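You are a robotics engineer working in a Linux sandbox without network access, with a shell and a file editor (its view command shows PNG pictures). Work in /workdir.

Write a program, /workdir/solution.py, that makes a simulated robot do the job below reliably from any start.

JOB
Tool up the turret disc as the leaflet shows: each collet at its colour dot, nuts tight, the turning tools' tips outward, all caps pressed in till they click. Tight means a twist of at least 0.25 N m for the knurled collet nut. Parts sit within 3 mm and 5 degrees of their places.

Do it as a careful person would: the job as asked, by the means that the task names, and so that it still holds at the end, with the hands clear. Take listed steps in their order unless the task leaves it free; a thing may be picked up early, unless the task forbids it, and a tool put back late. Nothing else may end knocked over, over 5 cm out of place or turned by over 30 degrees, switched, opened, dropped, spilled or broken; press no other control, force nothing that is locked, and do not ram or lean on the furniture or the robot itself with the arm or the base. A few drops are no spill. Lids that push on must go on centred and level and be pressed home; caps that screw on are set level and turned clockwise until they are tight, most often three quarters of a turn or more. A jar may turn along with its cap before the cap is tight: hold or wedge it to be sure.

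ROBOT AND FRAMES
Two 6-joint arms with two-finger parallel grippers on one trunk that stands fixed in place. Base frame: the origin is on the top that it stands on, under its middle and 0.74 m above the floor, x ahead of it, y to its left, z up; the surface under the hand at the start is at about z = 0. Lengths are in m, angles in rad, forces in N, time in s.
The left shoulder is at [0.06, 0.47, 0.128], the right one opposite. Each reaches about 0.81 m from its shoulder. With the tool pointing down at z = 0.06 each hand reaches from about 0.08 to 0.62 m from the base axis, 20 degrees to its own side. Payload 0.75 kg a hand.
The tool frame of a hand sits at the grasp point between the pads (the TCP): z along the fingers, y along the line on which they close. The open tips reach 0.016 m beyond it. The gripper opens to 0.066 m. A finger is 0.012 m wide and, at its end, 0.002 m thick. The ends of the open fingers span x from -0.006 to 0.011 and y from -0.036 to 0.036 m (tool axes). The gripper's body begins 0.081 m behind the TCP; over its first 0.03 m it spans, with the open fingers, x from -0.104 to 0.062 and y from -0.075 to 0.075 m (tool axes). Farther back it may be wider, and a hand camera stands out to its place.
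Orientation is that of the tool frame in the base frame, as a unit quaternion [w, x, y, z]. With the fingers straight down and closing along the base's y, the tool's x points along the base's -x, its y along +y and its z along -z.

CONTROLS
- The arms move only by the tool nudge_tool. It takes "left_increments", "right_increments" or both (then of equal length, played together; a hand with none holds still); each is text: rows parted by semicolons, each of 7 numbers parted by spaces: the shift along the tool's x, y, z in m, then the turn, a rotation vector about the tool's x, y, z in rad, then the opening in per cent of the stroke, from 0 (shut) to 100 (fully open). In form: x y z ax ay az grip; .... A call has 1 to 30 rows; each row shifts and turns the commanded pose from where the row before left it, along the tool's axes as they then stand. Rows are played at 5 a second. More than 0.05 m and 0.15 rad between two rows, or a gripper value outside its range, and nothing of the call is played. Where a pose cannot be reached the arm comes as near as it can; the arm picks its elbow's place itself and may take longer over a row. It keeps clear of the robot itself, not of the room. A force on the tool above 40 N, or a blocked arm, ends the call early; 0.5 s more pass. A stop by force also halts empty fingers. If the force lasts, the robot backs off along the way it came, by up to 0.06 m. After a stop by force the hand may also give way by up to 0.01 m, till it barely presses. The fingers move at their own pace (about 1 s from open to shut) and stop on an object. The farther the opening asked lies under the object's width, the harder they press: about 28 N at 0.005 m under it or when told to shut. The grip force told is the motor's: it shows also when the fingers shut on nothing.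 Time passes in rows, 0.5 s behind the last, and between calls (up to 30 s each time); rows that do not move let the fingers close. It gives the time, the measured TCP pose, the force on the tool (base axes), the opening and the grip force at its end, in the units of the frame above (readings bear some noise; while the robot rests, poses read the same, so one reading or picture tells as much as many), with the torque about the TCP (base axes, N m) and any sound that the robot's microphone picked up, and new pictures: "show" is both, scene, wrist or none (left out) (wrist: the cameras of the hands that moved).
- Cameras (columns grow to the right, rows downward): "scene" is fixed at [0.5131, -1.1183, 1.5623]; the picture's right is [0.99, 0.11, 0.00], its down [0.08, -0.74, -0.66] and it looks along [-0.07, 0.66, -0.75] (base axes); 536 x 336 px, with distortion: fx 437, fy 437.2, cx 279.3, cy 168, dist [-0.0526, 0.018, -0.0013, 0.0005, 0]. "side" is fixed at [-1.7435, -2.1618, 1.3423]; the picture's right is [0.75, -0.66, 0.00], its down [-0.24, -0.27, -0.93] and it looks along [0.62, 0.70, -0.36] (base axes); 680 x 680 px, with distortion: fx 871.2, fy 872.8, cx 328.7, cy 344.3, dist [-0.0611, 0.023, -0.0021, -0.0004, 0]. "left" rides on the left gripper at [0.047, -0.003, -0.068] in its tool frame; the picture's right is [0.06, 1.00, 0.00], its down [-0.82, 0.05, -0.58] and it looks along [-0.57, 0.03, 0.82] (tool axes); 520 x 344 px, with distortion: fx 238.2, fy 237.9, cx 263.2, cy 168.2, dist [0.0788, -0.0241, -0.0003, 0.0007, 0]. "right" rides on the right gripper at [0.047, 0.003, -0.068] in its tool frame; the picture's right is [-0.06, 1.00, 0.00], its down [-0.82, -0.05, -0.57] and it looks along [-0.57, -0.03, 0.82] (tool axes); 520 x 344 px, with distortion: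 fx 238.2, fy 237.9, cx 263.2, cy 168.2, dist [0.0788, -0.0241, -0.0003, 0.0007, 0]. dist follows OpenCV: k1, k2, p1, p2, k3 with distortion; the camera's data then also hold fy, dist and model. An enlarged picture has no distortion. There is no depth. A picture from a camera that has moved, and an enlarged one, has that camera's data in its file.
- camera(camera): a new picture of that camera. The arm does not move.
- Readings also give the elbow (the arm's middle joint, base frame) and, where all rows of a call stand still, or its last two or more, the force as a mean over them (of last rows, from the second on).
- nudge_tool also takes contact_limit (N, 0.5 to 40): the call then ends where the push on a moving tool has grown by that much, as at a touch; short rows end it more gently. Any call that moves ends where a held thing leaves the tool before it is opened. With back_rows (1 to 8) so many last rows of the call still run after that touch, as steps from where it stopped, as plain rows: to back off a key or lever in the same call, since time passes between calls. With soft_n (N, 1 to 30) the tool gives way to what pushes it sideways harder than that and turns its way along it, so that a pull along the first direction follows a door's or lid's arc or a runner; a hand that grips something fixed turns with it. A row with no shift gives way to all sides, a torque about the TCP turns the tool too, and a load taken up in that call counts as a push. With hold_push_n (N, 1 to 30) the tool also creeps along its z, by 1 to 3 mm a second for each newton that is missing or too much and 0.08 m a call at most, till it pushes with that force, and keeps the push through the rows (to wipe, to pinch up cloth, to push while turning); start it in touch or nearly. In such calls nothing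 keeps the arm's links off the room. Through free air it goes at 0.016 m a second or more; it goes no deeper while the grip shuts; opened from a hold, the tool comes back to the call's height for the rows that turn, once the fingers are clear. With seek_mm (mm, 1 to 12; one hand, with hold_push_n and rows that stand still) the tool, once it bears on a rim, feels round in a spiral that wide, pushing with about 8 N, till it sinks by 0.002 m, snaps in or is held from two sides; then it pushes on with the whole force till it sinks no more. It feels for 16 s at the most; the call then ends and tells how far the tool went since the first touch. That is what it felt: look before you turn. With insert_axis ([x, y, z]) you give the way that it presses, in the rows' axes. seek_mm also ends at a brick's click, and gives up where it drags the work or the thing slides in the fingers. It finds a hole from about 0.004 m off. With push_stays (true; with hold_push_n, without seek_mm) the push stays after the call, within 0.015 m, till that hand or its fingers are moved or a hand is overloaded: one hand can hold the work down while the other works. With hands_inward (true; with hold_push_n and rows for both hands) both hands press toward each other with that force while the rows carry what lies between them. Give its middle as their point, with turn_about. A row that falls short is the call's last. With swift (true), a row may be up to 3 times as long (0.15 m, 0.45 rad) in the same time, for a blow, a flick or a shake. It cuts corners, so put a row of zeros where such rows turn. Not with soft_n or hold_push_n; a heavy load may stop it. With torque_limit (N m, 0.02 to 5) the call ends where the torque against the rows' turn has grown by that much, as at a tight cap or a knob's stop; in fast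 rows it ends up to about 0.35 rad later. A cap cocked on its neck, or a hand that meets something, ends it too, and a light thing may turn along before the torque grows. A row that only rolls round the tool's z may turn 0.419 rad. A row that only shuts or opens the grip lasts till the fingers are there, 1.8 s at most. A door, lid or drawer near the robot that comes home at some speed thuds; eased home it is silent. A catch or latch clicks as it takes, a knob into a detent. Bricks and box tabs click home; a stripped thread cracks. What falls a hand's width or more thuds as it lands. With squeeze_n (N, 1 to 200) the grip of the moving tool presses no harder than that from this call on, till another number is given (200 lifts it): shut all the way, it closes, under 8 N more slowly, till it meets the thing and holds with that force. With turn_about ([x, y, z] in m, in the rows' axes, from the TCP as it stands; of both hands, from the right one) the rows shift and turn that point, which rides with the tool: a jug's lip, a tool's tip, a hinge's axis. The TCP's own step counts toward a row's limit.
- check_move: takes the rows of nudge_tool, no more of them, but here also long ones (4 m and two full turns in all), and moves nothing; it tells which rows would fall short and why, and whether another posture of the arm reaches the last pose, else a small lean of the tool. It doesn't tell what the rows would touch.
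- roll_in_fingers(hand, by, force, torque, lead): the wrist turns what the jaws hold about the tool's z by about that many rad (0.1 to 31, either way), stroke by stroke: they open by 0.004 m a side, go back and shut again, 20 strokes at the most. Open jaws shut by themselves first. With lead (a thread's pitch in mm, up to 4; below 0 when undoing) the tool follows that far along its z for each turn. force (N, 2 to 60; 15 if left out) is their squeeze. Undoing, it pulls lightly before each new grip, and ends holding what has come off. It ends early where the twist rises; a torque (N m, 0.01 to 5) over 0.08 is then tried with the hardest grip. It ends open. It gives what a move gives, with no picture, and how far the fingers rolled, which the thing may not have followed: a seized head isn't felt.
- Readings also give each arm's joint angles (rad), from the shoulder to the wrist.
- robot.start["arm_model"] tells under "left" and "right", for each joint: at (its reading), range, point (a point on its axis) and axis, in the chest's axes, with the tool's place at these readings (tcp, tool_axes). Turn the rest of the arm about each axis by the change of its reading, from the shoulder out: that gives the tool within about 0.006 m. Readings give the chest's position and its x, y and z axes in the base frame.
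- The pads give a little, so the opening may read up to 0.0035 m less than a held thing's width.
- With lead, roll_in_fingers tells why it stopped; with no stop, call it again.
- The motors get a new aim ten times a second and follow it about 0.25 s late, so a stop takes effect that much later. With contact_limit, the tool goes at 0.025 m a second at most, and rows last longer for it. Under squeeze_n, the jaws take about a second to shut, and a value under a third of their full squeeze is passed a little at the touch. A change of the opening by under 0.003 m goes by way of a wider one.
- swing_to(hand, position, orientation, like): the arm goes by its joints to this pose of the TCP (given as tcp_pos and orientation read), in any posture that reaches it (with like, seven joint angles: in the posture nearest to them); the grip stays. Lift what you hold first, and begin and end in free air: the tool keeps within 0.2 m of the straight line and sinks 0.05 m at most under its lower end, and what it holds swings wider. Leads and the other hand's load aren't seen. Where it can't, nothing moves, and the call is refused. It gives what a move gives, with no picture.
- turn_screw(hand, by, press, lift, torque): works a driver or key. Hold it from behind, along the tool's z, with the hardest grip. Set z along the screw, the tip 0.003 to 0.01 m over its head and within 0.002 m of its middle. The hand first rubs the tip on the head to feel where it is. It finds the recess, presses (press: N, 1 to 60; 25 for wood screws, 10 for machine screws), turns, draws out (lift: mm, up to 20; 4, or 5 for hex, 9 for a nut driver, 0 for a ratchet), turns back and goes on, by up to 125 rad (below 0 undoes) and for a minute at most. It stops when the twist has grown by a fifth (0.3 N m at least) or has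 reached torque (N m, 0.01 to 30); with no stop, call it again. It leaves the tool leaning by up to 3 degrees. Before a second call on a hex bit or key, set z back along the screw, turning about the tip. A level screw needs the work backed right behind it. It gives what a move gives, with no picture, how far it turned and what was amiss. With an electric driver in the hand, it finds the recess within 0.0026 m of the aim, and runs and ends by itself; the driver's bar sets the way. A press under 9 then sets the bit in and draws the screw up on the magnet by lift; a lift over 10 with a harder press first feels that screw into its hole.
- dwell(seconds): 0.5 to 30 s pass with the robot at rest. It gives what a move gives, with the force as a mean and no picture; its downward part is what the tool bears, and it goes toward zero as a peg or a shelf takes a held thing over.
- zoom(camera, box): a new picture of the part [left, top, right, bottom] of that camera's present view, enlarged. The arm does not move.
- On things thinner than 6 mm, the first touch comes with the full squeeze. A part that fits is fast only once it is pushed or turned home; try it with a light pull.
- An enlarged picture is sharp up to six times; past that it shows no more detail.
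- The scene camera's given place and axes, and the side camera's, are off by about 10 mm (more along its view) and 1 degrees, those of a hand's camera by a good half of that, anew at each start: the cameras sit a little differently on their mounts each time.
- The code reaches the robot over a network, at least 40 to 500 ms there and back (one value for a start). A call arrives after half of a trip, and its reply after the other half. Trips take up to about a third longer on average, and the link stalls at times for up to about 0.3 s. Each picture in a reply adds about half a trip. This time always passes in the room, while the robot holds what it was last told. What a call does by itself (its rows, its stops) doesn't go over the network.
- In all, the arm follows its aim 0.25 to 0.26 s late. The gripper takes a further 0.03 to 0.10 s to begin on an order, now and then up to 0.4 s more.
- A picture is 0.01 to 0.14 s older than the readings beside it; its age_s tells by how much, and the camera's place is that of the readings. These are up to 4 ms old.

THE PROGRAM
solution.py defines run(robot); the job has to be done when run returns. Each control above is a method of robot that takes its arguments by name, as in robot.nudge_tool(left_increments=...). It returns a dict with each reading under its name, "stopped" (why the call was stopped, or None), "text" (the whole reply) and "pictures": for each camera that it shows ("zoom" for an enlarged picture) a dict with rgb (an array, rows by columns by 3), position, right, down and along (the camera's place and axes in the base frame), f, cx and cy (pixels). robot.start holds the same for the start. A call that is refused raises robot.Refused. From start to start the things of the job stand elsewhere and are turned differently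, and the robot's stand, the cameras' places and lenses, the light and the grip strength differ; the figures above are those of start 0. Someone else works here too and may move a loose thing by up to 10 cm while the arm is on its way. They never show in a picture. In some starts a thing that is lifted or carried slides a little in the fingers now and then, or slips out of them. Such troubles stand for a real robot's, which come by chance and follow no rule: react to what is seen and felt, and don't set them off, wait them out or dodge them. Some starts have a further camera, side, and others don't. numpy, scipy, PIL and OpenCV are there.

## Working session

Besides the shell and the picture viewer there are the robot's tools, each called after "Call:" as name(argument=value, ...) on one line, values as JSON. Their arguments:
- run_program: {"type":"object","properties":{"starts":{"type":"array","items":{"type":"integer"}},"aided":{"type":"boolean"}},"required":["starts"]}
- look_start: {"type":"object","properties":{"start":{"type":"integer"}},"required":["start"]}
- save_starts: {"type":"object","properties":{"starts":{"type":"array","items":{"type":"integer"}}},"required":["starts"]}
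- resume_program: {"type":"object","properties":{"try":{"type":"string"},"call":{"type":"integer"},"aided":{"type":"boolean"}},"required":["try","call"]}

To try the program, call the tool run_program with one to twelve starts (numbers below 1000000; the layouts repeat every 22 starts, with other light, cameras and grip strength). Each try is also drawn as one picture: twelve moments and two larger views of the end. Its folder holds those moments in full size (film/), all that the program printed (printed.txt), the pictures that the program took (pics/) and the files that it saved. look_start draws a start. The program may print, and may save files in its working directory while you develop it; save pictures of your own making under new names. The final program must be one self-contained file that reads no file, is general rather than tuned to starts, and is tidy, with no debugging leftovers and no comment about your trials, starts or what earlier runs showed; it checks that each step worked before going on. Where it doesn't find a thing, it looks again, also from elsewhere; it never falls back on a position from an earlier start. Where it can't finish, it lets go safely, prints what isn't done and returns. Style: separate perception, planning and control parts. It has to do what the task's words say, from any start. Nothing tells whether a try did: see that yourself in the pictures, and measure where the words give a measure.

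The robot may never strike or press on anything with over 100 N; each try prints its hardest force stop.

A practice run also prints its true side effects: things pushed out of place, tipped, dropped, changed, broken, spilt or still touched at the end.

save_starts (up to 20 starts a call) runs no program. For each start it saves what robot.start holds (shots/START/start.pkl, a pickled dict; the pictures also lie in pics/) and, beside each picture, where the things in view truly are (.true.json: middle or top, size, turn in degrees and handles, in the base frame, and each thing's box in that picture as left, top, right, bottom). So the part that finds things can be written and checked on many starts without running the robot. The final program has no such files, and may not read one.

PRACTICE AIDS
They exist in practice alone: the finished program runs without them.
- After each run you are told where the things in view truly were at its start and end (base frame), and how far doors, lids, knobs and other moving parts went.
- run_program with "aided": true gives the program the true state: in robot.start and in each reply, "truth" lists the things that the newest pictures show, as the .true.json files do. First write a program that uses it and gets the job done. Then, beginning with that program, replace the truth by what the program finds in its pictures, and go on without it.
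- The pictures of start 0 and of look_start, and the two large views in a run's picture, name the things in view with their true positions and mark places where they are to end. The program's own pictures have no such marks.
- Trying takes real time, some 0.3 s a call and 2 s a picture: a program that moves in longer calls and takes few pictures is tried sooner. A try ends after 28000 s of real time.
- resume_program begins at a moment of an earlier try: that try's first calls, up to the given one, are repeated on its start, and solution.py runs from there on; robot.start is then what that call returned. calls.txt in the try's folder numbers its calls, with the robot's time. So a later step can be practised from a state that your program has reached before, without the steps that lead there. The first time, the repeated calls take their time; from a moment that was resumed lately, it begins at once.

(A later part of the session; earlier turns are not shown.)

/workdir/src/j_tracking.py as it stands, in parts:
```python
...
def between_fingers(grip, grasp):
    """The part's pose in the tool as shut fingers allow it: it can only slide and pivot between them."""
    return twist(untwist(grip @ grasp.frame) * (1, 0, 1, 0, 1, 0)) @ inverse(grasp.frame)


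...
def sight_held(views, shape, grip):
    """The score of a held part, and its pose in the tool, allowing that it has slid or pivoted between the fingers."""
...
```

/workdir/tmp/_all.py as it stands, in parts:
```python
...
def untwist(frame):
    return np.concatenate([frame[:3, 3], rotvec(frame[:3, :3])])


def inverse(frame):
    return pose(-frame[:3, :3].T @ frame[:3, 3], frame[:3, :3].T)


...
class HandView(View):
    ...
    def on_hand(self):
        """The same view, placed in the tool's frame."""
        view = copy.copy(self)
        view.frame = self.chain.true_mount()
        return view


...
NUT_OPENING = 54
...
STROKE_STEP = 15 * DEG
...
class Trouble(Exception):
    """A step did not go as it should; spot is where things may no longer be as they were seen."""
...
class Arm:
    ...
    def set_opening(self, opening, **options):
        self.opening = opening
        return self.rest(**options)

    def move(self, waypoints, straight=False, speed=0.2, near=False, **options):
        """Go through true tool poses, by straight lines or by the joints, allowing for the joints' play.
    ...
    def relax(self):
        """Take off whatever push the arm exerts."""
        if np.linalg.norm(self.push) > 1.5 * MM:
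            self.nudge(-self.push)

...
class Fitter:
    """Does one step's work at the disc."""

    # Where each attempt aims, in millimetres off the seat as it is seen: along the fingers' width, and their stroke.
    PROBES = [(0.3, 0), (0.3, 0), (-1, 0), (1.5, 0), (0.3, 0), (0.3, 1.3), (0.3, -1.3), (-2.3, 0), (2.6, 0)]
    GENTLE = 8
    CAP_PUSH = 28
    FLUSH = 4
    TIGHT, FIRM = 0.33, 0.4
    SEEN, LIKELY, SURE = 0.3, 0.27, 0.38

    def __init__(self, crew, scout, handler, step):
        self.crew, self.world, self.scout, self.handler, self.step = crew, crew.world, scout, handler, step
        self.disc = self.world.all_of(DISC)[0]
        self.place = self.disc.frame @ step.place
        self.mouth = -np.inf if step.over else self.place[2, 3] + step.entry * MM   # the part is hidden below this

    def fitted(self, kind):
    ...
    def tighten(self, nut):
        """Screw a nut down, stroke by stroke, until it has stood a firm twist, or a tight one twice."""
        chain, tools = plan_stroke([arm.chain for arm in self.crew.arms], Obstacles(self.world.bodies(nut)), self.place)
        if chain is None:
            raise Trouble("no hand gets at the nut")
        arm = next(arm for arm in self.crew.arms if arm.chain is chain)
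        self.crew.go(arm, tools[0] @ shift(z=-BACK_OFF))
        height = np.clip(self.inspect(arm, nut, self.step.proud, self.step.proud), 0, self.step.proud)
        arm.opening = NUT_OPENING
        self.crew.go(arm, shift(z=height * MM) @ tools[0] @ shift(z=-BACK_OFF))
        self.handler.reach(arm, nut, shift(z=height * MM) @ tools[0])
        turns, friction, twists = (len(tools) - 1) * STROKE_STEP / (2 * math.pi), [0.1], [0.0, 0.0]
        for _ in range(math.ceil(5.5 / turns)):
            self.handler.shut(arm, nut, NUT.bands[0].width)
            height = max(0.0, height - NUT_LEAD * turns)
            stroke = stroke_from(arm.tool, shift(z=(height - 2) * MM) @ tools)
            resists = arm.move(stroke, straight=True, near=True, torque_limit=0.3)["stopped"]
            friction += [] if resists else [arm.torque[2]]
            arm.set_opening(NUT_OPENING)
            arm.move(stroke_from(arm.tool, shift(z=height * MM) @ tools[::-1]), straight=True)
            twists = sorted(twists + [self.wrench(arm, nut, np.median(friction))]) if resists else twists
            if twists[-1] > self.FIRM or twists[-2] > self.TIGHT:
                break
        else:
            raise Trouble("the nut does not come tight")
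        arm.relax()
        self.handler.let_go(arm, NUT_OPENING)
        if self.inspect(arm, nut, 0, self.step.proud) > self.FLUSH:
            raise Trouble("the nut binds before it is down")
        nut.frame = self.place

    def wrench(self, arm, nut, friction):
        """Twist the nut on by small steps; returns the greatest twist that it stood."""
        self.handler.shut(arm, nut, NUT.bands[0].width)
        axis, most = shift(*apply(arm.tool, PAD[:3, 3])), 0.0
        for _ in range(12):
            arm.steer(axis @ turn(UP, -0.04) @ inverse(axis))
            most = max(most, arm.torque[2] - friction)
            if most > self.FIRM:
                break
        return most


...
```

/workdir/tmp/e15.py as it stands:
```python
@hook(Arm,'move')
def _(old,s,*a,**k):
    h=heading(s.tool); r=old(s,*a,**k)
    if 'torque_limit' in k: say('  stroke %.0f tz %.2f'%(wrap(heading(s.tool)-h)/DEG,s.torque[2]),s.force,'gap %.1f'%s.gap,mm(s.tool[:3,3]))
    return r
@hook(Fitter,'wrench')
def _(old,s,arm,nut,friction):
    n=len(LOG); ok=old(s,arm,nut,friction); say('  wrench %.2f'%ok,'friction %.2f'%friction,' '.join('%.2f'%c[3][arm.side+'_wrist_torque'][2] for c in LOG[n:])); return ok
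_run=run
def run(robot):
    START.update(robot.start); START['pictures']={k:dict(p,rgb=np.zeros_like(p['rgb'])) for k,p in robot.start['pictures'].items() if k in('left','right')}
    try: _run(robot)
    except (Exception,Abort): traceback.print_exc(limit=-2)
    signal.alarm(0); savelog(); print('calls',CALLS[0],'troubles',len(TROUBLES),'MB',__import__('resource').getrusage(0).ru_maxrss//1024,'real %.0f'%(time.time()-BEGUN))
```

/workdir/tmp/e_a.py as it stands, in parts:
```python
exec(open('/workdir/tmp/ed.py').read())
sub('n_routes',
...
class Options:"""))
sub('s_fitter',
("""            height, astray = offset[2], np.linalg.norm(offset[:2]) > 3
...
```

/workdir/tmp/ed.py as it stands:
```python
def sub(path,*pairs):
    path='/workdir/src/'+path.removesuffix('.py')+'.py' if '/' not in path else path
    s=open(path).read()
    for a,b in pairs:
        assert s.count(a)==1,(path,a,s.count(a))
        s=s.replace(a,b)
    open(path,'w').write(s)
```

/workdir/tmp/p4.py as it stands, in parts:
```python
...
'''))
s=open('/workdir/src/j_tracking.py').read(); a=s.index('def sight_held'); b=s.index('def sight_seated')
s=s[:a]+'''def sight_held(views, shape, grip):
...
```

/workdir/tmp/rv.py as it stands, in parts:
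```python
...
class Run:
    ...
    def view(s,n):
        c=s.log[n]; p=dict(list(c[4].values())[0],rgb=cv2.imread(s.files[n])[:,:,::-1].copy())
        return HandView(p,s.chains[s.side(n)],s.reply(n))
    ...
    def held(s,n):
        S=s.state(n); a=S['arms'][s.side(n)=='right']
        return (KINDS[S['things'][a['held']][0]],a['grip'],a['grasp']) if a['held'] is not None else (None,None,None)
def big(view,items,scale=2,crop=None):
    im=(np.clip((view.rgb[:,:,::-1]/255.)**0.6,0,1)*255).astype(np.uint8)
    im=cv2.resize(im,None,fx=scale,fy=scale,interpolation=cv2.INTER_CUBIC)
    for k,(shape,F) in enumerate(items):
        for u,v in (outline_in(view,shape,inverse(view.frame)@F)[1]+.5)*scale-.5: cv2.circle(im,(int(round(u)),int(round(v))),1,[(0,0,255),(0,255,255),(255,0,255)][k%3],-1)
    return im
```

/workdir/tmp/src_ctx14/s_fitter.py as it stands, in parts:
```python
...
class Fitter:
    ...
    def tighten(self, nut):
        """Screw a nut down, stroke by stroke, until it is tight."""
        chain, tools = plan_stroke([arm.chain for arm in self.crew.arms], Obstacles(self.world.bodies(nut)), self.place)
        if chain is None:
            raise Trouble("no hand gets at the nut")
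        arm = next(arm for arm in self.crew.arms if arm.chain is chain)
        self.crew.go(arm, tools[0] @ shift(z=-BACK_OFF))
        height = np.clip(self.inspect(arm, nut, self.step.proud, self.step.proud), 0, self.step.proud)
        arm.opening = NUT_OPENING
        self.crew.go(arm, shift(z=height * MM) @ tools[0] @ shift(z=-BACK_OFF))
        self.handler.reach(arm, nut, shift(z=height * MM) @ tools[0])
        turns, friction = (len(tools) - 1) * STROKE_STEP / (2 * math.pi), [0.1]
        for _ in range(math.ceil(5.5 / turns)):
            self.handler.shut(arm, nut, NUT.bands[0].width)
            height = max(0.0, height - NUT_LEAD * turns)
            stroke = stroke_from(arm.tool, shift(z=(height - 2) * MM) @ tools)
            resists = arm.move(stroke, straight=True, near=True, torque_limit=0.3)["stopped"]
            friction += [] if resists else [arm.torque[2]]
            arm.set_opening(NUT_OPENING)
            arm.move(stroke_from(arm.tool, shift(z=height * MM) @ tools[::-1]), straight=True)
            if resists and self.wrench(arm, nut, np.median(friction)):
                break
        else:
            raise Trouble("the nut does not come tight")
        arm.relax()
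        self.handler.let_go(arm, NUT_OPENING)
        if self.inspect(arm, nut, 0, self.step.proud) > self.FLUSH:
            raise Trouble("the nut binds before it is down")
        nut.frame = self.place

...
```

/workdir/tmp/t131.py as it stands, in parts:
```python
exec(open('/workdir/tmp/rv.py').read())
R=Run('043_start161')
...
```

View /workdir/tmp/v.png

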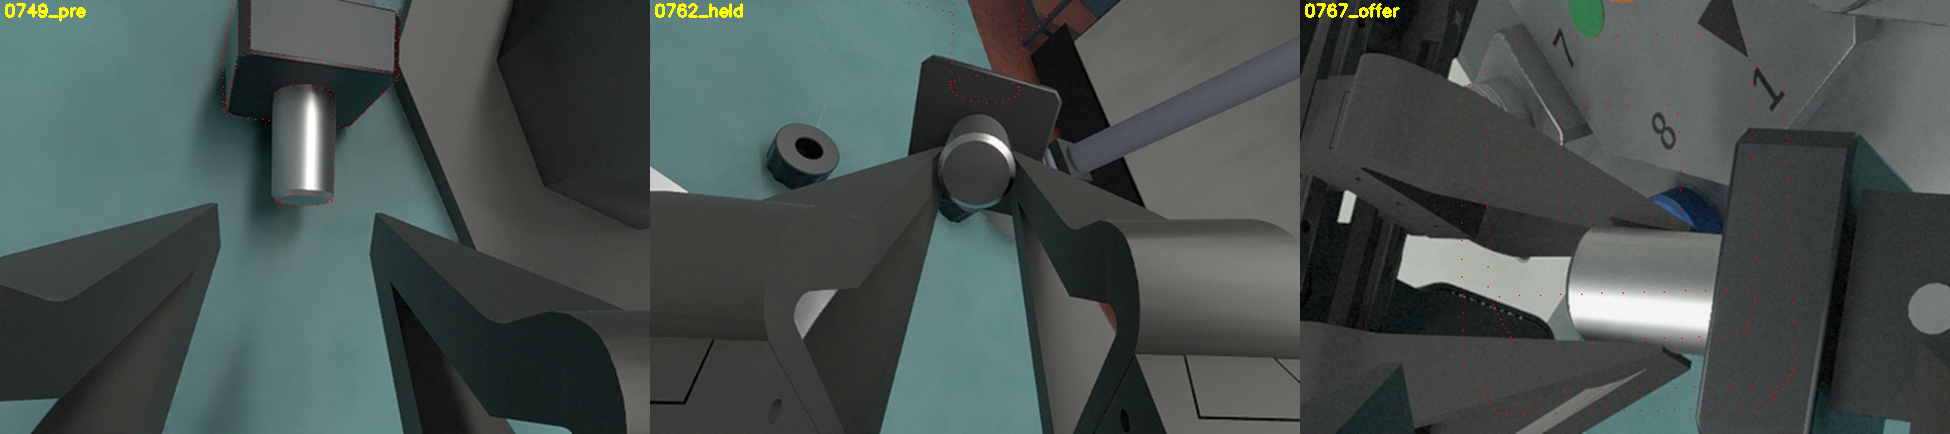

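```bash
cd /workdir && cat src/j_tracking.py; cat src/e_fitting.py; sed -n 1,400p src/q_scout.py
```

```text
# =============================================================================
# Perception: keeping track of a part in close views
# =============================================================================

def sight_resting(world, view, thing):
    """The (score, pose) of a thing that should still be about where it was, though it may have tipped over."""
    side_on = min(1.0, ramp(unit(view.frame[:3, 3] - thing.middle)[2], 0.7, 0.4))
    spread = [4 * MM, 4 * MM, (0.4 + 2.5 * side_on) * MM, 0.5 * DEG, 0.5 * DEG, 5 * DEG]
    search = Search(world, [view], thing)
    guesses = [thing.frame, search.slide(thing.shape, thing.frame, [view], 8 * MM)[1]]
    guesses += [shift(z=z * MM) @ thing.frame for z in (-4, 4) if side_on]
    score, frame = search.judge(thing.kind, guesses, [view], (4, 3, 2, 1, 0.7), spread, known=True)
    if score < Search.CLEAR and not world.rack_round(frame):
        tipped = search.identify(thing.kind, thing.middle * (1, 1, 0) + UP * world.ground(thing.middle))
        if tipped[0] > max(1.2 * score, Search.LIKELY):
            return tipped
    return score, frame


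def between_fingers(grip, grasp):
    """The part's pose in the tool as shut fingers allow it: it can only slide and pivot between them."""
    return twist(untwist(grip @ grasp.frame) * (1, 0, 1, 0, 1, 0)) @ inverse(grasp.frame)


def slide_range(shape):
    """How far a part may slide along its axis and still be in the fingers."""
    return max(14 * MM, 0.42 * shape.bounds[1, 2])


def sight_held(views, shape, grip):
    """The score of a held part, and its pose in the tool, allowing that it has slid or pivoted between the fingers."""
    views = [view.on_hand() for view in views]
    axis, angles = unit(grip[:3, 2] * (1, 0, 1)), np.arange(-48, 49, 3) * DEG
    along, across = (np.arange(-count, count + 1) * MM for count in (round(slide_range(shape) / MM), 12))
    moves = lattice(across, across[11:14], along) @ np.array([np.cross(Y_AXIS, axis), Y_AXIS, axis])
    slips = lattice(angles * 0.03, across, 2.5 * across[11:14], along)
    frames = [PAD @ turn(Y_AXIS, angle) @ inverse(PAD) @ grip for angle in angles]
    scores, away = 0.0, np.linalg.norm(slips, axis=1)
    for view in views:
        maps = view.wide_edge_maps(max(1.0, view.focal[0] / 240))
        scores += np.concatenate([found / (total + 10) for found, total in
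                                  (outline_scores(view, maps, shape, frame, moves) for frame in frames)])
    straight = np.abs(slips[:, :2]).max(axis=1) < 2.5 * MM
    likeliest = (peaks(scores * (away < 4.5 * MM), slips, 4, 2 * MM) + peaks(scores * (1 - 5 * away), slips, 8, 2 * MM)
                 + peaks(scores * straight, slips, 6, 5 * MM))
    fits = [fit_pose(shape, start, views, np.array([1.4, 1, 0.7, 0.5, 0.5]) * MM,
                     [1.5 * MM, 0.5 * MM, 1.5 * MM, 0.7 * DEG, 2 * DEG, 0.7 * DEG])
            for start in [grip] + [shift(*moves[i % len(moves)]) @ frames[i // len(moves)] for i in set(likeliest)]]
    best = max(fits, key=lambda fit: fit.seen * (fit.support - 0.33)
               + 15 * len(views) * vivid_agreement(views, shape, fit.frame)
               - (8 * len(views) + 0.05 * fit.seen) * math.tanh(shape.moved(grip, fit.frame) / (8 * MM)))
    return best.support * best.seen / (best.seen + 10 * len(views)), best.frame


def sight_seated(world, views, thing, guesses, floor):
    """The (score, pose) of a part that is on its seat's axis, near one of these poses and most likely the first."""
    search, spread = Search(world, views, thing, floor=floor), [0.6 * MM, 0.6 * MM, 1.5 * MM, DEG, DEG, 2 * DEG]
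    results = [search.judge(thing.kind, [guess], views, (2.5, 2, 1.4, 1, 0.7), spread, known=True) for guess in guesses]
    return max(results, key=lambda result: result[0] * (1.1 if result is results[0] else 1))


def sight_fixed(world, view, thing, frame, reach):
    """Fit a thing on the disc, or the disc itself, for the small error of the arm's present posture."""
    fits = [fit_pose(thing.shape, start, [view], np.array([3, 2, 1.5, 1, 0.7]) * MM,
                     [1.5 * MM, 1.5 * MM, MM, 0.25 * DEG, 0.25 * DEG, 0.3 * DEG], others=world.bodies(thing))
            for start in (frame, Search.slide(thing.shape, frame, [view], reach)[1])]
    return fits[1] if fits[1].support > 1.1 * fits[0].support else fits[0]


def sight_offered(view, thing, hand, tool):
    """Fit a part that the other hand holds out."""
    return fit_pose(thing.shape, thing.frame, [view], np.array([5, 4, 3, 2, 1.4, 1, 0.7]) * MM,
                    [2 * MM] * 3 + [1 * DEG] * 3, others=[(hand, tool)])
class Fit:
    """A pose found from pictures: how well the edges bear it out, and how well it is pinned down."""

    def __init__(self, frame, support, seen, information):
        self.frame = frame
        self.support = support           # share of the visible edges that were found
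        self.seen = seen                 # how many edge points were in view
        self.information = information   # on a twist in the body's own frame


def fit_pose(shape, frame, views, reaches, spread, axes=np.eye(3), others=(), prior=None):
    """Refine a pose so that the shape's edges lie on those of the pictures.

    reaches gives each round's search distance in metres. spread is how far the pose may
    be from the prior, as three shifts of its middle and three turns along the given axes.
    """
    prior = frame if prior is None else prior
    to_hinge = adjoint(inverse(pose(shape.middle, prior[:3, :3].T @ axes)))
    stiffness = to_hinge.T @ np.diag(1 / np.square(spread)) @ to_hinge
    sights = [(view, inverse(view.frame)) for view in views]
    for reach in reaches:
        matches, seen = [], 0.0
        for view, into in sights:
            local = into @ frame
            pixels = max(2.0, reach * view.focal[0] / max(apply(local, shape.middle)[2], 0.03))
            *match, weights = match_edges(view, shape, local, pixels, [(s, into @ f) for s, f in others])
            matches.append((view, into, pixels, *match))
            seen += weights.sum()
        for _ in range(2):
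            information, pull, found = np.zeros((6, 6)), np.zeros(6), 0.0
            for view, into, pixels, points, normals, targets, weights in matches:
                local = into @ frame
                spots = apply(local, points)
                misses = ((view.project(spots) - targets) * normals).sum(1)
                slopes = np.column_stack([normals, -(normals * spots[:, :2]).sum(1) / spots[:, 2]])
                slopes = (slopes * view.focal[0] / spots[:, 2:]) @ local[:3, :3]
                slopes = np.hstack([slopes, np.cross(points, slopes)])
                trust = weights / (1 + (misses / (0.45 * pixels)) ** 2) ** 2
                noise = max(1.5, 0.6 * pixels) ** 2
                information += slopes.T @ (slopes * trust[:, None]) / noise
                pull += slopes.T @ (trust * misses) / noise
                found += trust.sum()
            pull += stiffness @ untwist(inverse(prior) @ frame)
            frame = frame @ twist(-np.linalg.solve(information + stiffness, pull))
    return Fit(frame, found / max(seen, 1e-6), seen, information)
# =============================================================================
# Control: looking about
# =============================================================================

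class Scout:
    """Takes the hands' cameras round the table and keeps the world up to date."""

    def __init__(self, crew):
        self.crew, self.world = crew, crew.world
        self.eyes = []       # where the present search has looked from
        self.overview = []   # the wide views that the survey starts from

    def tour(self, arm, places, stops, *apart_from):
        """Bring an arm to one good viewpoint after another; yields its lookout at each."""
        lookout = Lookout(arm.lens, places, self.world.bodies(*apart_from), self.eyes)
        for _ in range(stops):
            tool = lookout.next(arm.tool)
            if tool is None:
                return
            self.crew.go(arm, tool)
            if arm.opening < arm.STROKE:
                arm.set_opening(arm.STROKE)
            yield lookout

    def share(self, spots):
        """For each empty hand, the spots that lie nearer to it than to another."""
        arms = [arm for arm in self.crew.arms if not arm.held]
        nearest = np.argmin([np.linalg.norm(spots - arm.chain.shoulder, axis=1) for arm in arms], axis=0)
        return [(arm, nearest == i) for i, arm in enumerate(arms) if (nearest == i).any()]

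    def sweep(self, stops, near=None, within=None):
        """Wide views that cover the table as far as the arms reach, or a part of it."""
        spots = self.world.grid[::8, ::8][self.world.on_table[::8, ::8]]
        spots = spots[np.linalg.norm(spots - near * (1, 1, 0), axis=1) < within] if near is not None else spots
        spots = spots + UP * (self.world.ground(spots) + 0.02)[:, None]
        views = []
        for arm, mine in self.share(spots):
            mine &= np.linalg.norm(spots - arm.chain.shoulder, axis=1) < 0.7
            if mine.any():
                for lookout in self.tour(arm, spots[mine, None], stops):
                    views.append(arm.view())
                    if lookout.wanted.max() < 0.15:
                        break
        return views

    def close_ups(self, spots, radius=0.045, *apart_from):
        """Enlarged views of each spot, from two sides at least."""
        spots, views = np.array(spots), []
        for arm, mine in self.share(spots):
            places = np.array([ring_round(spot, radius) for spot in spots[mine]])
            counts = np.zeros(len(places))
            for lookout in self.tour(arm, places, 2 + len(places), *apart_from):
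                due = (lookout.seen > 0.2 * lookout.seen.max()) & (counts < 2)
                while due.any():
                    views.append(arm.zoom(places[np.argmax(due * lookout.seen)], 3.5))
                    shown = views[-1].shows(views[-1].pixels(places.reshape(-1, 3))).reshape(len(places), -1).all(axis=1)
                    shown[np.argmax(due * lookout.seen)] = True
                    counts += shown & due
                    due &= ~shown
                lookout.wanted = (counts < 2) / (1 + 0.5 * counts)
        return views

    def calibrate(self):
        """Sweep the table, and learn the arms' errors from the disc; returns the views."""
        survey = Survey(self.world, [arm.chain for arm in self.crew.arms])
        for arm in self.crew.arms:
            arm.move([shift(z=VANTAGE_HEIGHT - arm.tool[2, 3]) @ arm.tool], straight=True)
        views = self.sweep(12)
        for arm in self.crew.arms:
            survey.learn_camera([view for view in views if view.chain is arm.chain])
        survey.find_disc(views)
        for arm in self.crew.arms if survey.disc else ():
            arm.lens.relocate()
            views += [arm.view() for _ in self.tour(arm, [ring_round(survey.disc.frame[:3, 3] + UP * 0.02, 0.06)], 6)]
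        if not survey.find_disc(views):
            self.eyes += [view.frame[:3, 3] for view in views]
            raise Trouble("the disc was not seen by both hands")
        survey.refine(views)
        self.world.find_table(views)
        self.find_fixtures([LEAFLET], views)
        close = []
        for arm in self.crew.arms:
            for tool in working_poses(arm.lens, survey.disc.frame, Obstacles(self.world.bodies())):
                self.crew.go(arm, tool)
                close.append(arm.view())
            survey.refine(close)
        survey.refine(close + views)
        return views

    def survey(self):
        """Find everything that the job needs, and what stands in its way."""
        self.overview = self.overview or self.calibrate()
        self.take_stock(self.overview)
        self.hunt(PARTS, 1)
        self.overview = []
        return True

    def missing(self, kinds):
        return list((Counter(kinds) - Counter(thing.kind for thing in self.world.things)).elements())

    def hunt(self, kinds, rounds):
        """Search the whole table, from new viewpoints each round, while one of these things is lacking."""
        for _ in range(rounds):
            if self.missing(kinds):
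                self.take_stock(self.sweep(14))

    def look_again(self, spot):
        """Forget the loose things round a spot, and find them anew."""
        held = [arm.held for arm in self.crew.arms]
        stale = [thing for thing in self.world.things if thing.kind in (*PARTS, PLATE, RACK) and not thing.fitted
                 and thing not in held and np.linalg.norm((thing.middle - spot)[:2]) < 0.11 + thing.shape.radius]
        stale += [thing for thing in self.world.things if self.world.rack_round(thing.frame) in stale and thing not in held]
        views = self.sweep(6, spot, 0.22)
        self.world.things = [thing for thing in self.world.things if thing not in stale]
        self.take_stock(views, spot, 0.35)

    def find_fixtures(self, kinds, views):
        for kind in self.missing(kinds):
            if not Search(self.world, views).find([kind])[0]:
                views += self.sweep(8)
                Search(self.world, views).find([kind])
        self.crew.lowest = TRAVEL_HEIGHT

    def take_stock(self, views, near=None, within=None):
        """Find whatever the world lacks, starting from these wide views."""
        self.find_fixtures([LEAFLET, PLATE, RACK], views)
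        for rack in self.world.all_of(RACK):
            if self.missing(RACKED) and (near is None or np.linalg.norm(rack.middle - near) < within):
                close = self.close_ups(apply(rack.frame, [(0, y, 0.015) for y in (-0.07, 0, 0.07)]), 0.055)
                Search(self.world, close).find_racked(self.missing(RACKED), rack)
                views += close
        if self.missing(PARTS):
            views += self.find(self.missing(PARTS), views, near, within)
        self.eyes = self.eyes + [view.frame[:3, 3] for view in views] if self.missing(PARTS) else []

    def find(self, kinds, views, near=None, within=None):
        """Search wide views for things, and enter those that close-ups bear out; returns the close-ups."""
        sighted, doubtful = Search(self.world, views).find(kinds, near, within)
        spots = [thing.middle for thing in sighted]
        for _, kind, frame in doubtful:
            spot = apply(frame, kind.shape.middle)
            if len(spots) < len(kinds) + 1 and all(np.linalg.norm(spot - other) > 0.03 for other in spots):
                spots.append(spot)
        close = self.close_ups(spots, 0.045, *sighted) if spots else []
        self.world.things = [thing for thing in self.world.things if thing not in sighted]
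        if close:
            Search(self.world, close).find(kinds, near, within, close=True)
        return close
```

```bash
cd /workdir && cat src/h_search.py; sed -n 1,140p src/d_catalogue.py
```

```text
YELLOWS = ("yellow", "gold", "brass")
LOOKALIKES = {"steel": ("grey", "white", "steel"), "white": ("grey", "white"), **dict.fromkeys(YELLOWS, YELLOWS)}
REFLECTIONS = {"steel": ("table", "black"), "black": ("grey",)}


def find_disc_in(view):
    """The disc's pose from its three colour dots and its edges, or None."""
    level = (DISC_LEVEL + HUB_HEIGHT) * MM
    spots = []
    for colour in COLLET_STATIONS:
        _, _, stats, centres = cv2.connectedComponentsWithStats(view.coloured(colour).astype(np.uint8))
        centres = centres[(stats[:, 4] > 12) & (stats[:, 4] < 2500)]
        spots.append(view.on_level(centres, level)[:, :2] @ (1, 1j) if len(centres) else [])
    pattern = np.array([dot(colour)[:2, 3] @ (1, 1j) for colour in COLLET_STATIONS])
    offsets, eye, fits = pattern - pattern.mean(), view.frame[:3, 3], []
    for triple in map(np.array, itertools.product(*spots)):
        factor = np.vdot(offsets, triple - triple.mean()) / np.vdot(offsets, offsets)
        if abs(abs(factor) - 1) < 0.25 and np.abs(factor * offsets - triple + triple.mean()).max() < 8 * MM:
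            centre = triple.mean() - factor * pattern.mean()
            place = eye + ((centre.real, centre.imag, level) - eye) / abs(factor) - UP * HUB_HEIGHT * MM
            fits.append(fit_pose(DISC.shape, pose(place, rot(UP * np.angle(factor))), [view],
                                 np.array([12, 8, 6, 4, 2]) * MM, [0.02] * 3 + [0.05] * 3))
    return max((fit for fit in fits if fit.support > 0.42), key=lambda fit: fit.support, default=None)


class Search:
    """Finds things in a set of placed views, by their colours first and then by their edges."""

    CLEAR, PLAIN, LIKELY = 0.55, 0.46, 0.38

    def __init__(self, world, views, *apart_from, floor=-np.inf):
        self.world, self.views, self.apart_from = world, views, apart_from
        self.floor = floor   # the level below which what is sought is hidden

    def unexplained(self, view, colour, bodies):
        """Pixels of the colour that no known thing accounts for; NaN where one would look the same."""
        expected = cv2.dilate(view.paint(bodies), np.ones((3, 3)))
        alike = np.isin(expected, [COLOURS.index(name) for name in LOOKALIKES.get(colour, (colour,))])
        if colour == "steel":
            alike |= (expected == COLOURS.index("black")) & ~view.coloured("white")
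        glint = 0.5 * (colour == "black") * (view.coloured("grey") & ~view.coloured("white") & (expected == 0))
        return np.where(alike, np.nan, np.maximum(view.coloured(colour), glint)).astype(np.float32)

    def seeds(self, kind, most, near=None, within=None):
        """Places on the table and on the fixtures where something of the kind's colour stands out."""
        world = self.world
        ground = world.ground(world.grid)
        bodies = world.bodies()
        strays = [self.unexplained(view, kind.colour, bodies) for view in self.views]
        high, low = min(kind.shape.radius * 0.6, 0.035), min(apply(rest, kind.shape.middle)[2] for rest in kind.rests)
        heat = np.max([world.mosaic(self.views, strays, world.grid + (ground + height)[..., None] * UP)
                       for height in ([high, low] if low < high - 8 * MM else [high])], axis=0)
        heat *= world.on_table & (ground < 0.075)
        if near is not None:
            heat *= np.linalg.norm(world.grid[..., :2] - near[:2], axis=-1) < within
        size = min(kind.shape.radius, 0.12) / world.CELL
        surroundings = cv2.GaussianBlur(heat, (0, 0), 1.5 * size) if kind in PARTS else 0
        heat = cv2.GaussianBlur(heat, (0, 0), 0.3 * size) - 1.3 * surroundings
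        spots = []
        while len(spots) < most and heat.max() > 0.08:
            row, column = np.unravel_index(heat.argmax(), heat.shape)
            spots.append(world.grid[row, column] + UP * ground[row, column])
            cv2.circle(heat, (int(column), int(row)), int(max(0.8 * size, 4)), 0, -1)
        return spots

    def best_views(self, spot, radius, count, bodies):
        """The views that show a place best."""
        ring = spot + np.vstack([np.pad(regular(8, radius * 0.7), ((0, 0), (0, 1))), (0, 0, 0)])
        merits = []
        for view in self.views:
            spots = apply(inverse(view.frame), ring)
            clear = view.shows(view.project(spots)) & (spots[:, 2] > 0.03)
            for shape, frame in bodies:
                if clear.any() and shape.radius > 0.1:
                    back = inverse(frame)
                    clear &= ~shape.hides(apply(back, ring), apply(back, view.frame[:3, 3]))
            merits.append(clear.mean() ** 3 * view.focal[0] / np.linalg.norm(spots[-1]))
        return [self.views[i] for i in np.argsort(merits)[::-1][:count] if merits[i] > 0.15 * max(merits)]

    @staticmethod
    def slide(shape, frame, views, reach):
        """The level shift that lays the shape's outline best on the views' edges, and its score."""
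        steps = np.linspace(-reach, reach, 17)
        moves = lattice(steps, steps, [0.0])
        scores, totals = zip(*(outline_scores(view, view.edge_maps, shape, frame, moves) for view in views))
        return sum(scores).max() / (sum(totals) + 10), shift(*moves[sum(scores).argmax()]) @ frame

    def colour_agreement(self, shape, frame, view, strays, bodies):
        """How well the shape's silhouette covers its colours, and no more of them is left beside it."""
        def range_of(body, place):
            return np.linalg.norm(apply(place, body.middle) - view.frame[:3, 3])

        distance = range_of(shape, frame)
        rack = self.world.rack_round(frame)
        painted = view.paint([(shape, frame)], rack.frame[2, 3] if rack else self.floor)
        clear = ~view.blocked & (view.paint([b for b in bodies if b[0].radius < 0.1 and range_of(*b) < distance]) == 0)
        inside = (painted > 0) & clear
        if inside.sum() < 10:
            return 0.0, 0.0
        right = 0.0
        for number in np.unique(painted[inside]):
            name, area = COLOURS[number], inside & (painted == number)
            glints = np.any([view.coloured(other)[area] for other in REFLECTIONS.get(name, (name,))], axis=0)
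            right += np.maximum(view.coloured(name)[area], 0.6 * glints) @ np.where(np.isnan(strays[area]), 0.5, 1)
        width = 2 * int(0.012 * view.focal[0] / distance) + 1
        beside = (cv2.dilate(painted, np.ones((width, width))) > 0) & (painted == 0) & clear
        return right / (inside.sum() + (strays[beside] == 1).sum()), math.sqrt(inside.sum())

    def tip_agreement(self, kind, frame, views):
        """A factor, at most 1, for how well a dull part's bright tip is where the pose puts it."""
        return 1.0 if kind.colour in VIVID else min(1.0, 0.55 + vivid_agreement(views, kind.shape, frame, self.floor))

    def judge(self, kind, guesses, views, reaches, spread, known=False):
        """Fit each guess to the views; returns the best (score, pose). A known thing may be inside another."""
        bodies = self.world.bodies(*self.apart_from)
        strays = [self.unexplained(view, kind.colour, bodies) for view in views]
        results = [(0.0, guesses[0])]
        for frame in guesses:
            fit = fit_pose(kind.shape, frame, views, np.array(reaches) * MM, spread, others=bodies)
            in_view = max(view.shows(view.pixels(apply(fit.frame, kind.shape.corners))).mean() for view in views)
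            if known or (in_view > 0.6 * (kind in PARTS) and self.world.has_room(kind.shape, fit.frame, *self.apart_from)):
                shares, sizes = np.transpose([self.colour_agreement(kind.shape, fit.frame, view, stray, bodies)
                                              for view, stray in zip(views, strays)])
                support = fit.support * fit.seen / (fit.seen + 10)
                score = math.sqrt(support * (shares @ sizes) / max(sizes.sum(), 1))
                results.append((score * self.tip_agreement(kind, fit.frame, views), fit.frame))
        return max(results, key=lambda result: result[0])

    def identify(self, kind, spot):
        """The best resting pose for a thing of the kind near a spot on the ground: (score, pose)."""
        shape = kind.shape
        views = self.best_views(spot + UP * min(0.6 * shape.radius, 0.04), shape.radius, 4, self.world.bodies())
        if not views:
            return 0.0, shift(*spot)
        large = shape.radius > 0.1
        guesses = []
        for rest in kind.free_rests:
            slid = [self.slide(shape, shift(*spot) @ turn(UP, angle) @ rest, views[:3], max(0.018, 0.3 * shape.radius))
                    for angle in kind.headings(rest, (6 if large else 15) * DEG)]
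            slid = [(score * self.tip_agreement(kind, frame, views[:2]), frame) for score, frame in slid]
            guesses += sorted(slid, key=lambda guess: -guess[0])[:3]
        guesses = [frame for _, frame in sorted(guesses, key=lambda guess: -guess[0])[:6]]
        if large:
            spread = [20 * MM, 20 * MM, 0.3 * MM, 0.05 * DEG, 0.05 * DEG, 10 * DEG]
            return self.judge(kind, guesses, views, (20, 12, 8, 5, 3), spread)
        return self.judge(kind, guesses, views, (5, 3, 2, 1.5), [5 * MM, 5 * MM, 1.5 * MM, 3 * DEG, 3 * DEG, 10 * DEG])

    def identify_leaning(self, kind, middle):
        """The best pose, at any tilt, for a thing of the kind whose middle is near a point: (score, pose)."""
        shape, steps = kind.shape, np.arange(-16, 17, 4) * MM
        views = self.best_views(middle, shape.radius, 3, self.world.bodies())
        if not views:
            return 0.0, shift(*middle)
        maps = [view.wide_edge_maps(2 * MM * view.focal[0] / np.linalg.norm(view.frame[:3, 3] - middle)) for view in views]
        moves, guesses = lattice(steps, steps, steps[2:]), []
        for angles in itertools.product(range(0, 360, 15), range(15, 180, 15), range(0, 360 // (kind.symmetry or 360), 30)):
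            heading, tilt, spin = np.array(angles) * DEG
            frame = shift(*middle) @ turn(UP, heading) @ turn(Y_AXIS, tilt) @ turn(UP, spin) @ shift(*-shape.middle)
            scores, totals = zip(*(outline_scores(view, edges, shape, frame, moves) for view, edges in zip(views, maps)))
            guesses.append((sum(scores).max() / (sum(totals) + 10), shift(*moves[sum(scores).argmax()]) @ frame))
        guesses = [frame for _, frame in sorted(guesses, key=lambda guess: -guess[0])[:30]]
        return self.judge(kind, guesses, views, (6, 4, 3, 2, 1.5, 1), [6 * MM] * 3 + [12 * DEG] * 3)

    def identify_upright(self, kind, hole):
        """The best pose for a thing of the kind that stands in a hole: (score, pose)."""
        views = self.best_views(apply(hole, (0, 0, 0.04)), 0.015, 3, self.world.bodies())
        if not views:
            return 0.0, hole
        guesses = [self.slide(kind.shape, hole @ turn(UP, angle), views, 5 * MM) for angle in kind.headings(hole, 45 * DEG)]
        guesses.sort(key=lambda guess: -guess[0] * self.tip_agreement(kind, guess[1], views))
        guesses = [frame for _, frame in guesses[:3]]
        return self.judge(kind, guesses, views, (3, 2, 1.2), [3 * MM, 3 * MM, MM, 2 * DEG, 2 * DEG, 10 * DEG])

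    def find_racked(self, kinds, rack):
        """Share the listed things out among the rack's holes, and add those that are borne out to the world.

        Of two things that look alike, the one that no hand has taken out is the likelier to be there.
        """
        layouts = []
        for frame in RACK.twins(rack.frame):
            layouts.append([])
            for row, holes in RACK_ROWS:
                row = [kind for kind in row if kind in kinds]
                sightings = [[self.identify_upright(kind, frame @ hole) for hole in holes] for kind in row]
                gains = np.array([[(score - self.LIKELY + 0.3 * (kind not in self.world.handled)) * (score > self.LIKELY)
                                   for score, _ in line] for kind, line in zip(row, sightings)]).reshape(len(row), len(holes))
                layouts[-1] += [(gains[i, k], row[i], sightings[i][k][1]) for i, k in zip(*linear_sum_assignment(-gains))]
        for gain, kind, frame in max(layouts, key=lambda layout: sum(entry[0] for entry in layout)):
            if gain > 0:
                self.world.add(kind, frame)

    def leaning(self, sightings, searched):
        """Further sightings at any tilt, where those of a thing that may have been dropped leave doubt."""
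        for kind, spot, score, frame in sorted(sightings, key=lambda entry: -entry[2]):
            middle = apply(frame, kind.shape.middle)
            if (kind in self.world.handled and score > 0.3 and len(searched) < 6
                    and all(np.linalg.norm(middle - other) > 0.015 for other in searched)):
                if score < self.CLEAR:
                    searched.append(middle)
                    score, frame = self.identify_leaning(kind, middle)
                    yield kind, spot, 0.92 * score, frame
                if score >= self.CLEAR:
                    return

    def find(self, kinds, near=None, within=None, close=False):
        """Add to the world those of the listed things that are plainly seen; in close views, at any tilt.

        Returns them, and the (score, kind, pose) of doubtful sightings of the others.
        """
        wanted, found, tried, searched = list(kinds), [], [], []
        for spare in (0, 0, 10, 20):
            for kind in dict.fromkeys(wanted):
                more = max(7 if kind.shape.radius > 0.1 else 3, spare // len(set(wanted)))
                for spot in self.seeds(kind, wanted.count(kind) + more, near, within):
                    if not any(k is kind and np.linalg.norm(spot - s) < 0.012 for k, s, _, _ in tried):
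                        tried.append((kind, spot, *self.identify(kind, spot)))
            tried += self.leaning([entry for entry in tried if entry[0] in wanted], searched) if close else []
            before = len(found)
            for kind, _, score, frame in sorted(tried, key=lambda entry: -entry[2]):
                if score > self.PLAIN and kind in wanted and self.world.has_room(kind.shape, frame):
                    found.append(self.world.add(kind, frame))
                    wanted.remove(kind)
            tried = [entry for entry in tried
                     if all(np.linalg.norm(entry[1] - thing.middle) > 0.1 for thing in found[before:])]
        doubtful = [(score, kind, frame) for kind, _, score, frame in tried if kind in wanted and score > 0.25]
        return found, sorted(doubtful, key=lambda entry: -entry[0])
# =============================================================================
# The job's things (sizes in millimetres, each part from its foot up)
# =============================================================================

HUB_HEIGHT = 8.5
DISC_LEVEL = 59.8
COLLET_STATIONS = {"red": 2, "yellow": 4, "green": 7}


def station(number, radius=101.7, height=0.0):
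    """A station's place on the disc's face, with x pointing outward."""
    return turn(UP, (number - 1) * 45 * DEG) @ shift(radius * MM, 0, height * MM)


def dot(colour):
    return station(COLLET_STATIONS[colour], 46, HUB_HEIGHT)


def disc_shape():
    shape = Shape(4.0).in_colour("grey").prism(regular(8, 133.2), -40, 0, foot=0)
    shape.prism(regular(8, 78), 0, HUB_HEIGHT, foot=0).circle(21, HUB_HEIGHT)
    shape.spacing = 2.5
    for number in range(1, 9):
        shape.circle(10.2, 0, station(number)[:2, 3] / MM)
    for colour in COLLET_STATIONS:
        shape.circle(8.6, HUB_HEIGHT, dot(colour)[:2, 3] / MM, weight=2)
    return shape


def plate_shape():
    shape = Shape(4.0).in_colour("white").prism(rectangle(78.6, 118.9), -36.5, 0, foot=0.3)
    for centre in itertools.product((-42.1, 42.1), (-82.2, 0, 82.2)):
        shape.circle(10.5, 0, centre)
    return shape


def leaflet_shape():
    shape, face = Shape(8.0).in_colour("white"), (-260, 0, 143)
    corners = np.array([(0, -210, 0), (0, 210, 0), (143, 210, 260), (143, -210, 260)])
    for a, b in zip(corners, np.roll(corners, -1, axis=0)):
        shape.line(a, b, face, face)
    return shape.solid([*corners, (195, -210, 0), (195, 210, 0)])


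def mast_shape():
    shape = Shape(6.0).in_colour("grey").lathe([(52, 0), (52, 45)]).in_colour("black").lathe([(45, 45), (34, 115)])
    return shape.solid([(x + back, y, z) for back, z, size in ((0, 100, 22), (-190, 700, 60)) for x, y in regular(8, size)])


def arm_base_shape():
    shape = Shape(5.0).in_colour("black").prism(regular(8, 100), 0, 8).lathe([(66, 8), (63, 80)])
    return shape.lathe([(52, 80), (45, 150)]).box((-185, -60), (-55, 55), (0, 62))


PAD_X = 3.0 * MM
TIP_Z = 16.0 * MM
PAD = shift(PAD_X, 0, TIP_Z - 5 * MM)


@lru_cache(maxsize=None)
def finger_shape(gap):
    """Both fingers in the tool's frame; the edges are those that the camera sees of open ones."""
    shape = Shape(2.0).in_colour("black")
    tip = [(8.1, 0, 16), (8.1, 1.7, 16), (-1.7, 0, 16), (-1.7, 1.7, 16)]
    middle = [(18.9, 3, -29), (18.9, 15.2, -29), (-9.5, 0, -29), (-9.5, 14, -29)]
    root = [(26, 4, -68), (26, 21, -68), (-16, 0, -68), (-16, 21, -68)]
    for side in (1, -1):
        a, b, c = ((np.array(ring) + (0, gap / 2, 0)) * (1, side, 1) for ring in (tip, middle, root))
        shape.line(a[1], b[1], -UP, -UP).line(a[2], 1.4 * b[2] - 0.4 * a[2], -UP, -UP)
        shape.line(a[0], a[2], -UP, -UP, 4).line(a[0], a[1], -UP, -UP, 4)
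        shape.solid([*a, *b]).solid([*b, *c])
    return shape


@lru_cache(maxsize=None)
def hand_shape(gap):
    """The room that the whole hand takes, a little more than it looks."""
    shape = Shape(5.0).box((-26, 33), (-79, 79), (-109, -66)).box((20, 66), (-22, 22), (-100, -61))
    shape.box((-119, -50), (-31, 31), (-146, -84)).box((-60, 39), (-39, 39), (-235, -95))
    shape.spacing = 2.0
    rings = [((8.1, -2), 1.7, 16), ((22, -25), 27, -45), ((26, -26), 30, -68)]
    for side in (1, -1):
        shape.solid([(x, side * (gap / 2 + y), z) for xs, thickness, z in rings for x in xs for y in (0, thickness)])
    return shape


def cap_shape(colour, stem, neck, head, top, bevel):
    shape = Shape(2.0).in_colour(colour).lathe([(stem, 0), (stem, neck)])
    return shape.lathe([(head, neck), (head, top - bevel), (head - bevel, top)])


def holder_shape(colour):
    shape = Shape(2.5).lathe([(9, 0), (9, 32)], weight=0.5)
    return shape.in_colour(colour).prism(rectangle(23, 23, 2.5), 32, 50)


def collet_shape(colour, mouth):
    shape = Shape(1.5).lathe([(9.5, 0), (12.5, 23.8)], weight=0.5)
    return shape.in_colour(colour).lathe([(12.5, 23.8), (12.5, 33.2), (11.55, 35)]).circle(mouth, 35)


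def drill_shape(colour, radius, length, point):
    shape = Shape(2.0).in_colour(colour).lathe([(radius, 0), (radius, length - point)])
    return shape.solid([(x, y, length - point) for x, y in regular(8, radius * 0.9)] + [(0, 0, length)])


def nut_shape():
    shape = Shape(2.0).in_colour("black").lathe([(20.5, 0), (20.5, 25.1), (19.7, 26)])
    return shape.circle(9.2, 26).circle(16, 0, faces=((0, -1), (0, -1)))


def turning_tool_shape(colour, insert):
    shape = Shape(1.5).in_colour(colour).box((-6, 6), (-6, 6), (0, 66)).box((0, 13.5), (-6, 6), (54, 66))
    corners = np.array([(-6, 0, 0), (6, 0, 0), (6, 0, 54), (13.5, 0, 54), (13.5, 0, 66), (-6, 0, 66)])
    faces, side = [-UP, X_AXIS, -UP, X_AXIS, UP, -X_AXIS], 6 * Y_AXIS
    for i, (a, b) in enumerate(zip(corners, np.roll(corners, -1, axis=0))):
        shape.line(a + side, b + side, faces[i], side).line(a - side, b - side, faces[i], -side)
        shape.line(a - side, a + side, faces[i - 1], faces[i])
    return shape.in_colour("gold").prism(insert, 66, 70).circle(1.9, 70, (11.7, 0), weight=0.5)


class Band(NamedTuple):
    """A stretch of a part's axis that the fingers can take: round, or flat on `sides` sides."""
    bottom: float
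    top: float
    width: float
    sides: int = 0
    cost: float = 0.0


class Kind:
    """A sort of thing.

    symmetry is how often it looks the same in a turn about its axis (0: always).
    rests lists the (tilt, spin) in degrees at which it can lie on a level surface; the first is upright,
    which a slender part keeps only in a hole. swing is the range of headings that it may have.
    """

    def __init__(self, name, shape, colour, symmetry, rests=((0, 0),), bands=(), level=None, swing=2 * math.pi):
        self.name, self.shape, self.colour, self.symmetry, self.bands = name, shape, colour, symmetry, bands
```

```bash
cd /workdir && cat tmp/ed.py && cat tmp/mk.sh && python3 - <<'E'
exec(open('tmp/ed.py').read())
sub('s_fitter',
("""    TIGHT, FIRM = 0.33, 0.4
""","""    LOOSE = 0.2
    TWISTS = (0.4, 0.35, 0.32, 0.3, 0.28, 0.27)   # what will do after so many tries, for a grip that slips sooner
"""),
('''"""Screw a nut down, stroke by stroke, until it has stood a firm twist, or a tight one twice."""''','''"""Screw a nut down, stroke by stroke, until it is tight."""'''),
("turns, friction, twists = (len(tools) - 1) * STROKE_STEP / (2 * math.pi), [0.1], [0.0, 0.0]","turns, friction = (len(tools) - 1) * STROKE_STEP / (2 * math.pi), [0.1]"),
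("torque_limit=0.3)","torque_limit=0.25)"),
("""            twists = sorted(twists + [self.wrench(arm, nut, np.median(friction))]) if resists else twists
            if twists[-1] > self.FIRM or twists[-2] > self.TIGHT:
                break
""","""            if resists and self.proves_tight(arm, nut, np.median(friction)):
                break
"""),
("""    def wrench(self, arm, nut, friction):
""","""    def proves_tight(self, arm, nut, friction):
        \"\"\"Wrench the nut, from a fresh grip each time, till it has stood enough; False if it still turns easily.\"\"\"
        start, twists = arm.tool, []
        for enough in self.TWISTS:
            twists.append(self.wrench(arm, nut, friction))
            if twists[-1] > self.LOOSE and max(twists) > enough:
                return True
            arm.relax()
            arm.set_opening(NUT_OPENING)
            arm.move([start], straight=True)
            if twists[-1] <= self.LOOSE:
                return False
        raise Trouble("the fingers slip on the nut")

    def wrench(self, arm, nut, friction):
"""),
("if most > self.FIRM:","if most > self.TWISTS[0]:"))
E
cat > tmp/t132.py <<'E'
exec(open('/workdir/tmp/rv.py').read())
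import inspect
src=open('/workdir/src/j_tracking.py').read()
R=Run('043_start163')
kind,grip,grasp=R.held(762)
known=between_fingers(grip,grasp)
views=[R.view(762),R.view(764)]
ims=[]
for rng in (48,90):
    exec(src.replace('np.arange(-48, 49, 3)','np.arange(-%d, %d, 3)'%(rng,rng+1)))
    for vs in (views[:1],views):
        t0=time.time(); sc,g=sight_held(vs,kind.shape,known); print(rng,len(vs),round(sc,2),np.round(untwist(inverse(known)@g)*[1000,1000,1000,57,57,57],1),round(time.time()-t0,1))
    ims.append(big(views[0].on_hand(),[(kind.shape,g)],1.5))
cv2.imwrite('/workdir/tmp/v.png',np.hstack(ims))
E
tmp/mk.sh tmp/devlog.py tmp/e15.py | grep -v "unused local\|neighbors\|__str__"; python3 tmp/t132.py
```

```text
def sub(path,*pairs):
    path='/workdir/src/'+path.removesuffix('.py')+'.py' if '/' not in path else path
    s=open(path).read()
    for a,b in pairs:
        assert s.count(a)==1,(path,a,s.count(a))
        s=s.replace(a,b)
    open(path,'w').write(s)
#!/bin/bash
# usage: mk.sh [extra.py]  -> solution.py = src/*.py (+ extra)
cd /workdir; python - "$@" <<'P'
import glob,sys
parts=[open(f).read().strip('\n') for f in sorted(glob.glob('src/*.py'))+sys.argv[1:]]
open('solution.py','w').write('\n\n\n'.join(parts)+'\n')
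P
python -m py_compile solution.py && wc -l solution.py; [ $# -gt 0 ] || python tmp/lint.py -u
3187 solution.pyTraceback (most recent call last):
  File "/workdir/tmp/t132.py", line 6, in <module>
    known=between_fingers(grip,grasp)
  File "/workdir/tmp/_all.py", line 1418, in between_fingers
    return twist(untwist(grip @ grasp.frame) * (1, 0, 1, 0, 1, 0)) @ inverse(grasp.frame)
                                ^^^^^^^^^^^
AttributeError: 'tuple' object has no attribute 'frame'
```

```bash
cd /workdir && sed -i 's/^known=between_fingers(grip,grasp)/grasp=Grasp(*grasp); known=inverse(grasp.frame)/' tmp/t132.py && python3 tmp/t132.py
```

```text
48 1 0.3 [-2.2 -7.8 -2.4 31.7 -8.3 -0.2] 0.8
48 2 0.13 [-0.3  2.8 30.3  2.8 -0.8 -0. ] 1.4
90 1 0.33 [  1.2   3.8   7.5  64.6 -17.1  -0.1] 1.2
90 2 0.35 [  1.3   4.1   7.5  64.7 -16.8  -0.2] 2.1
```

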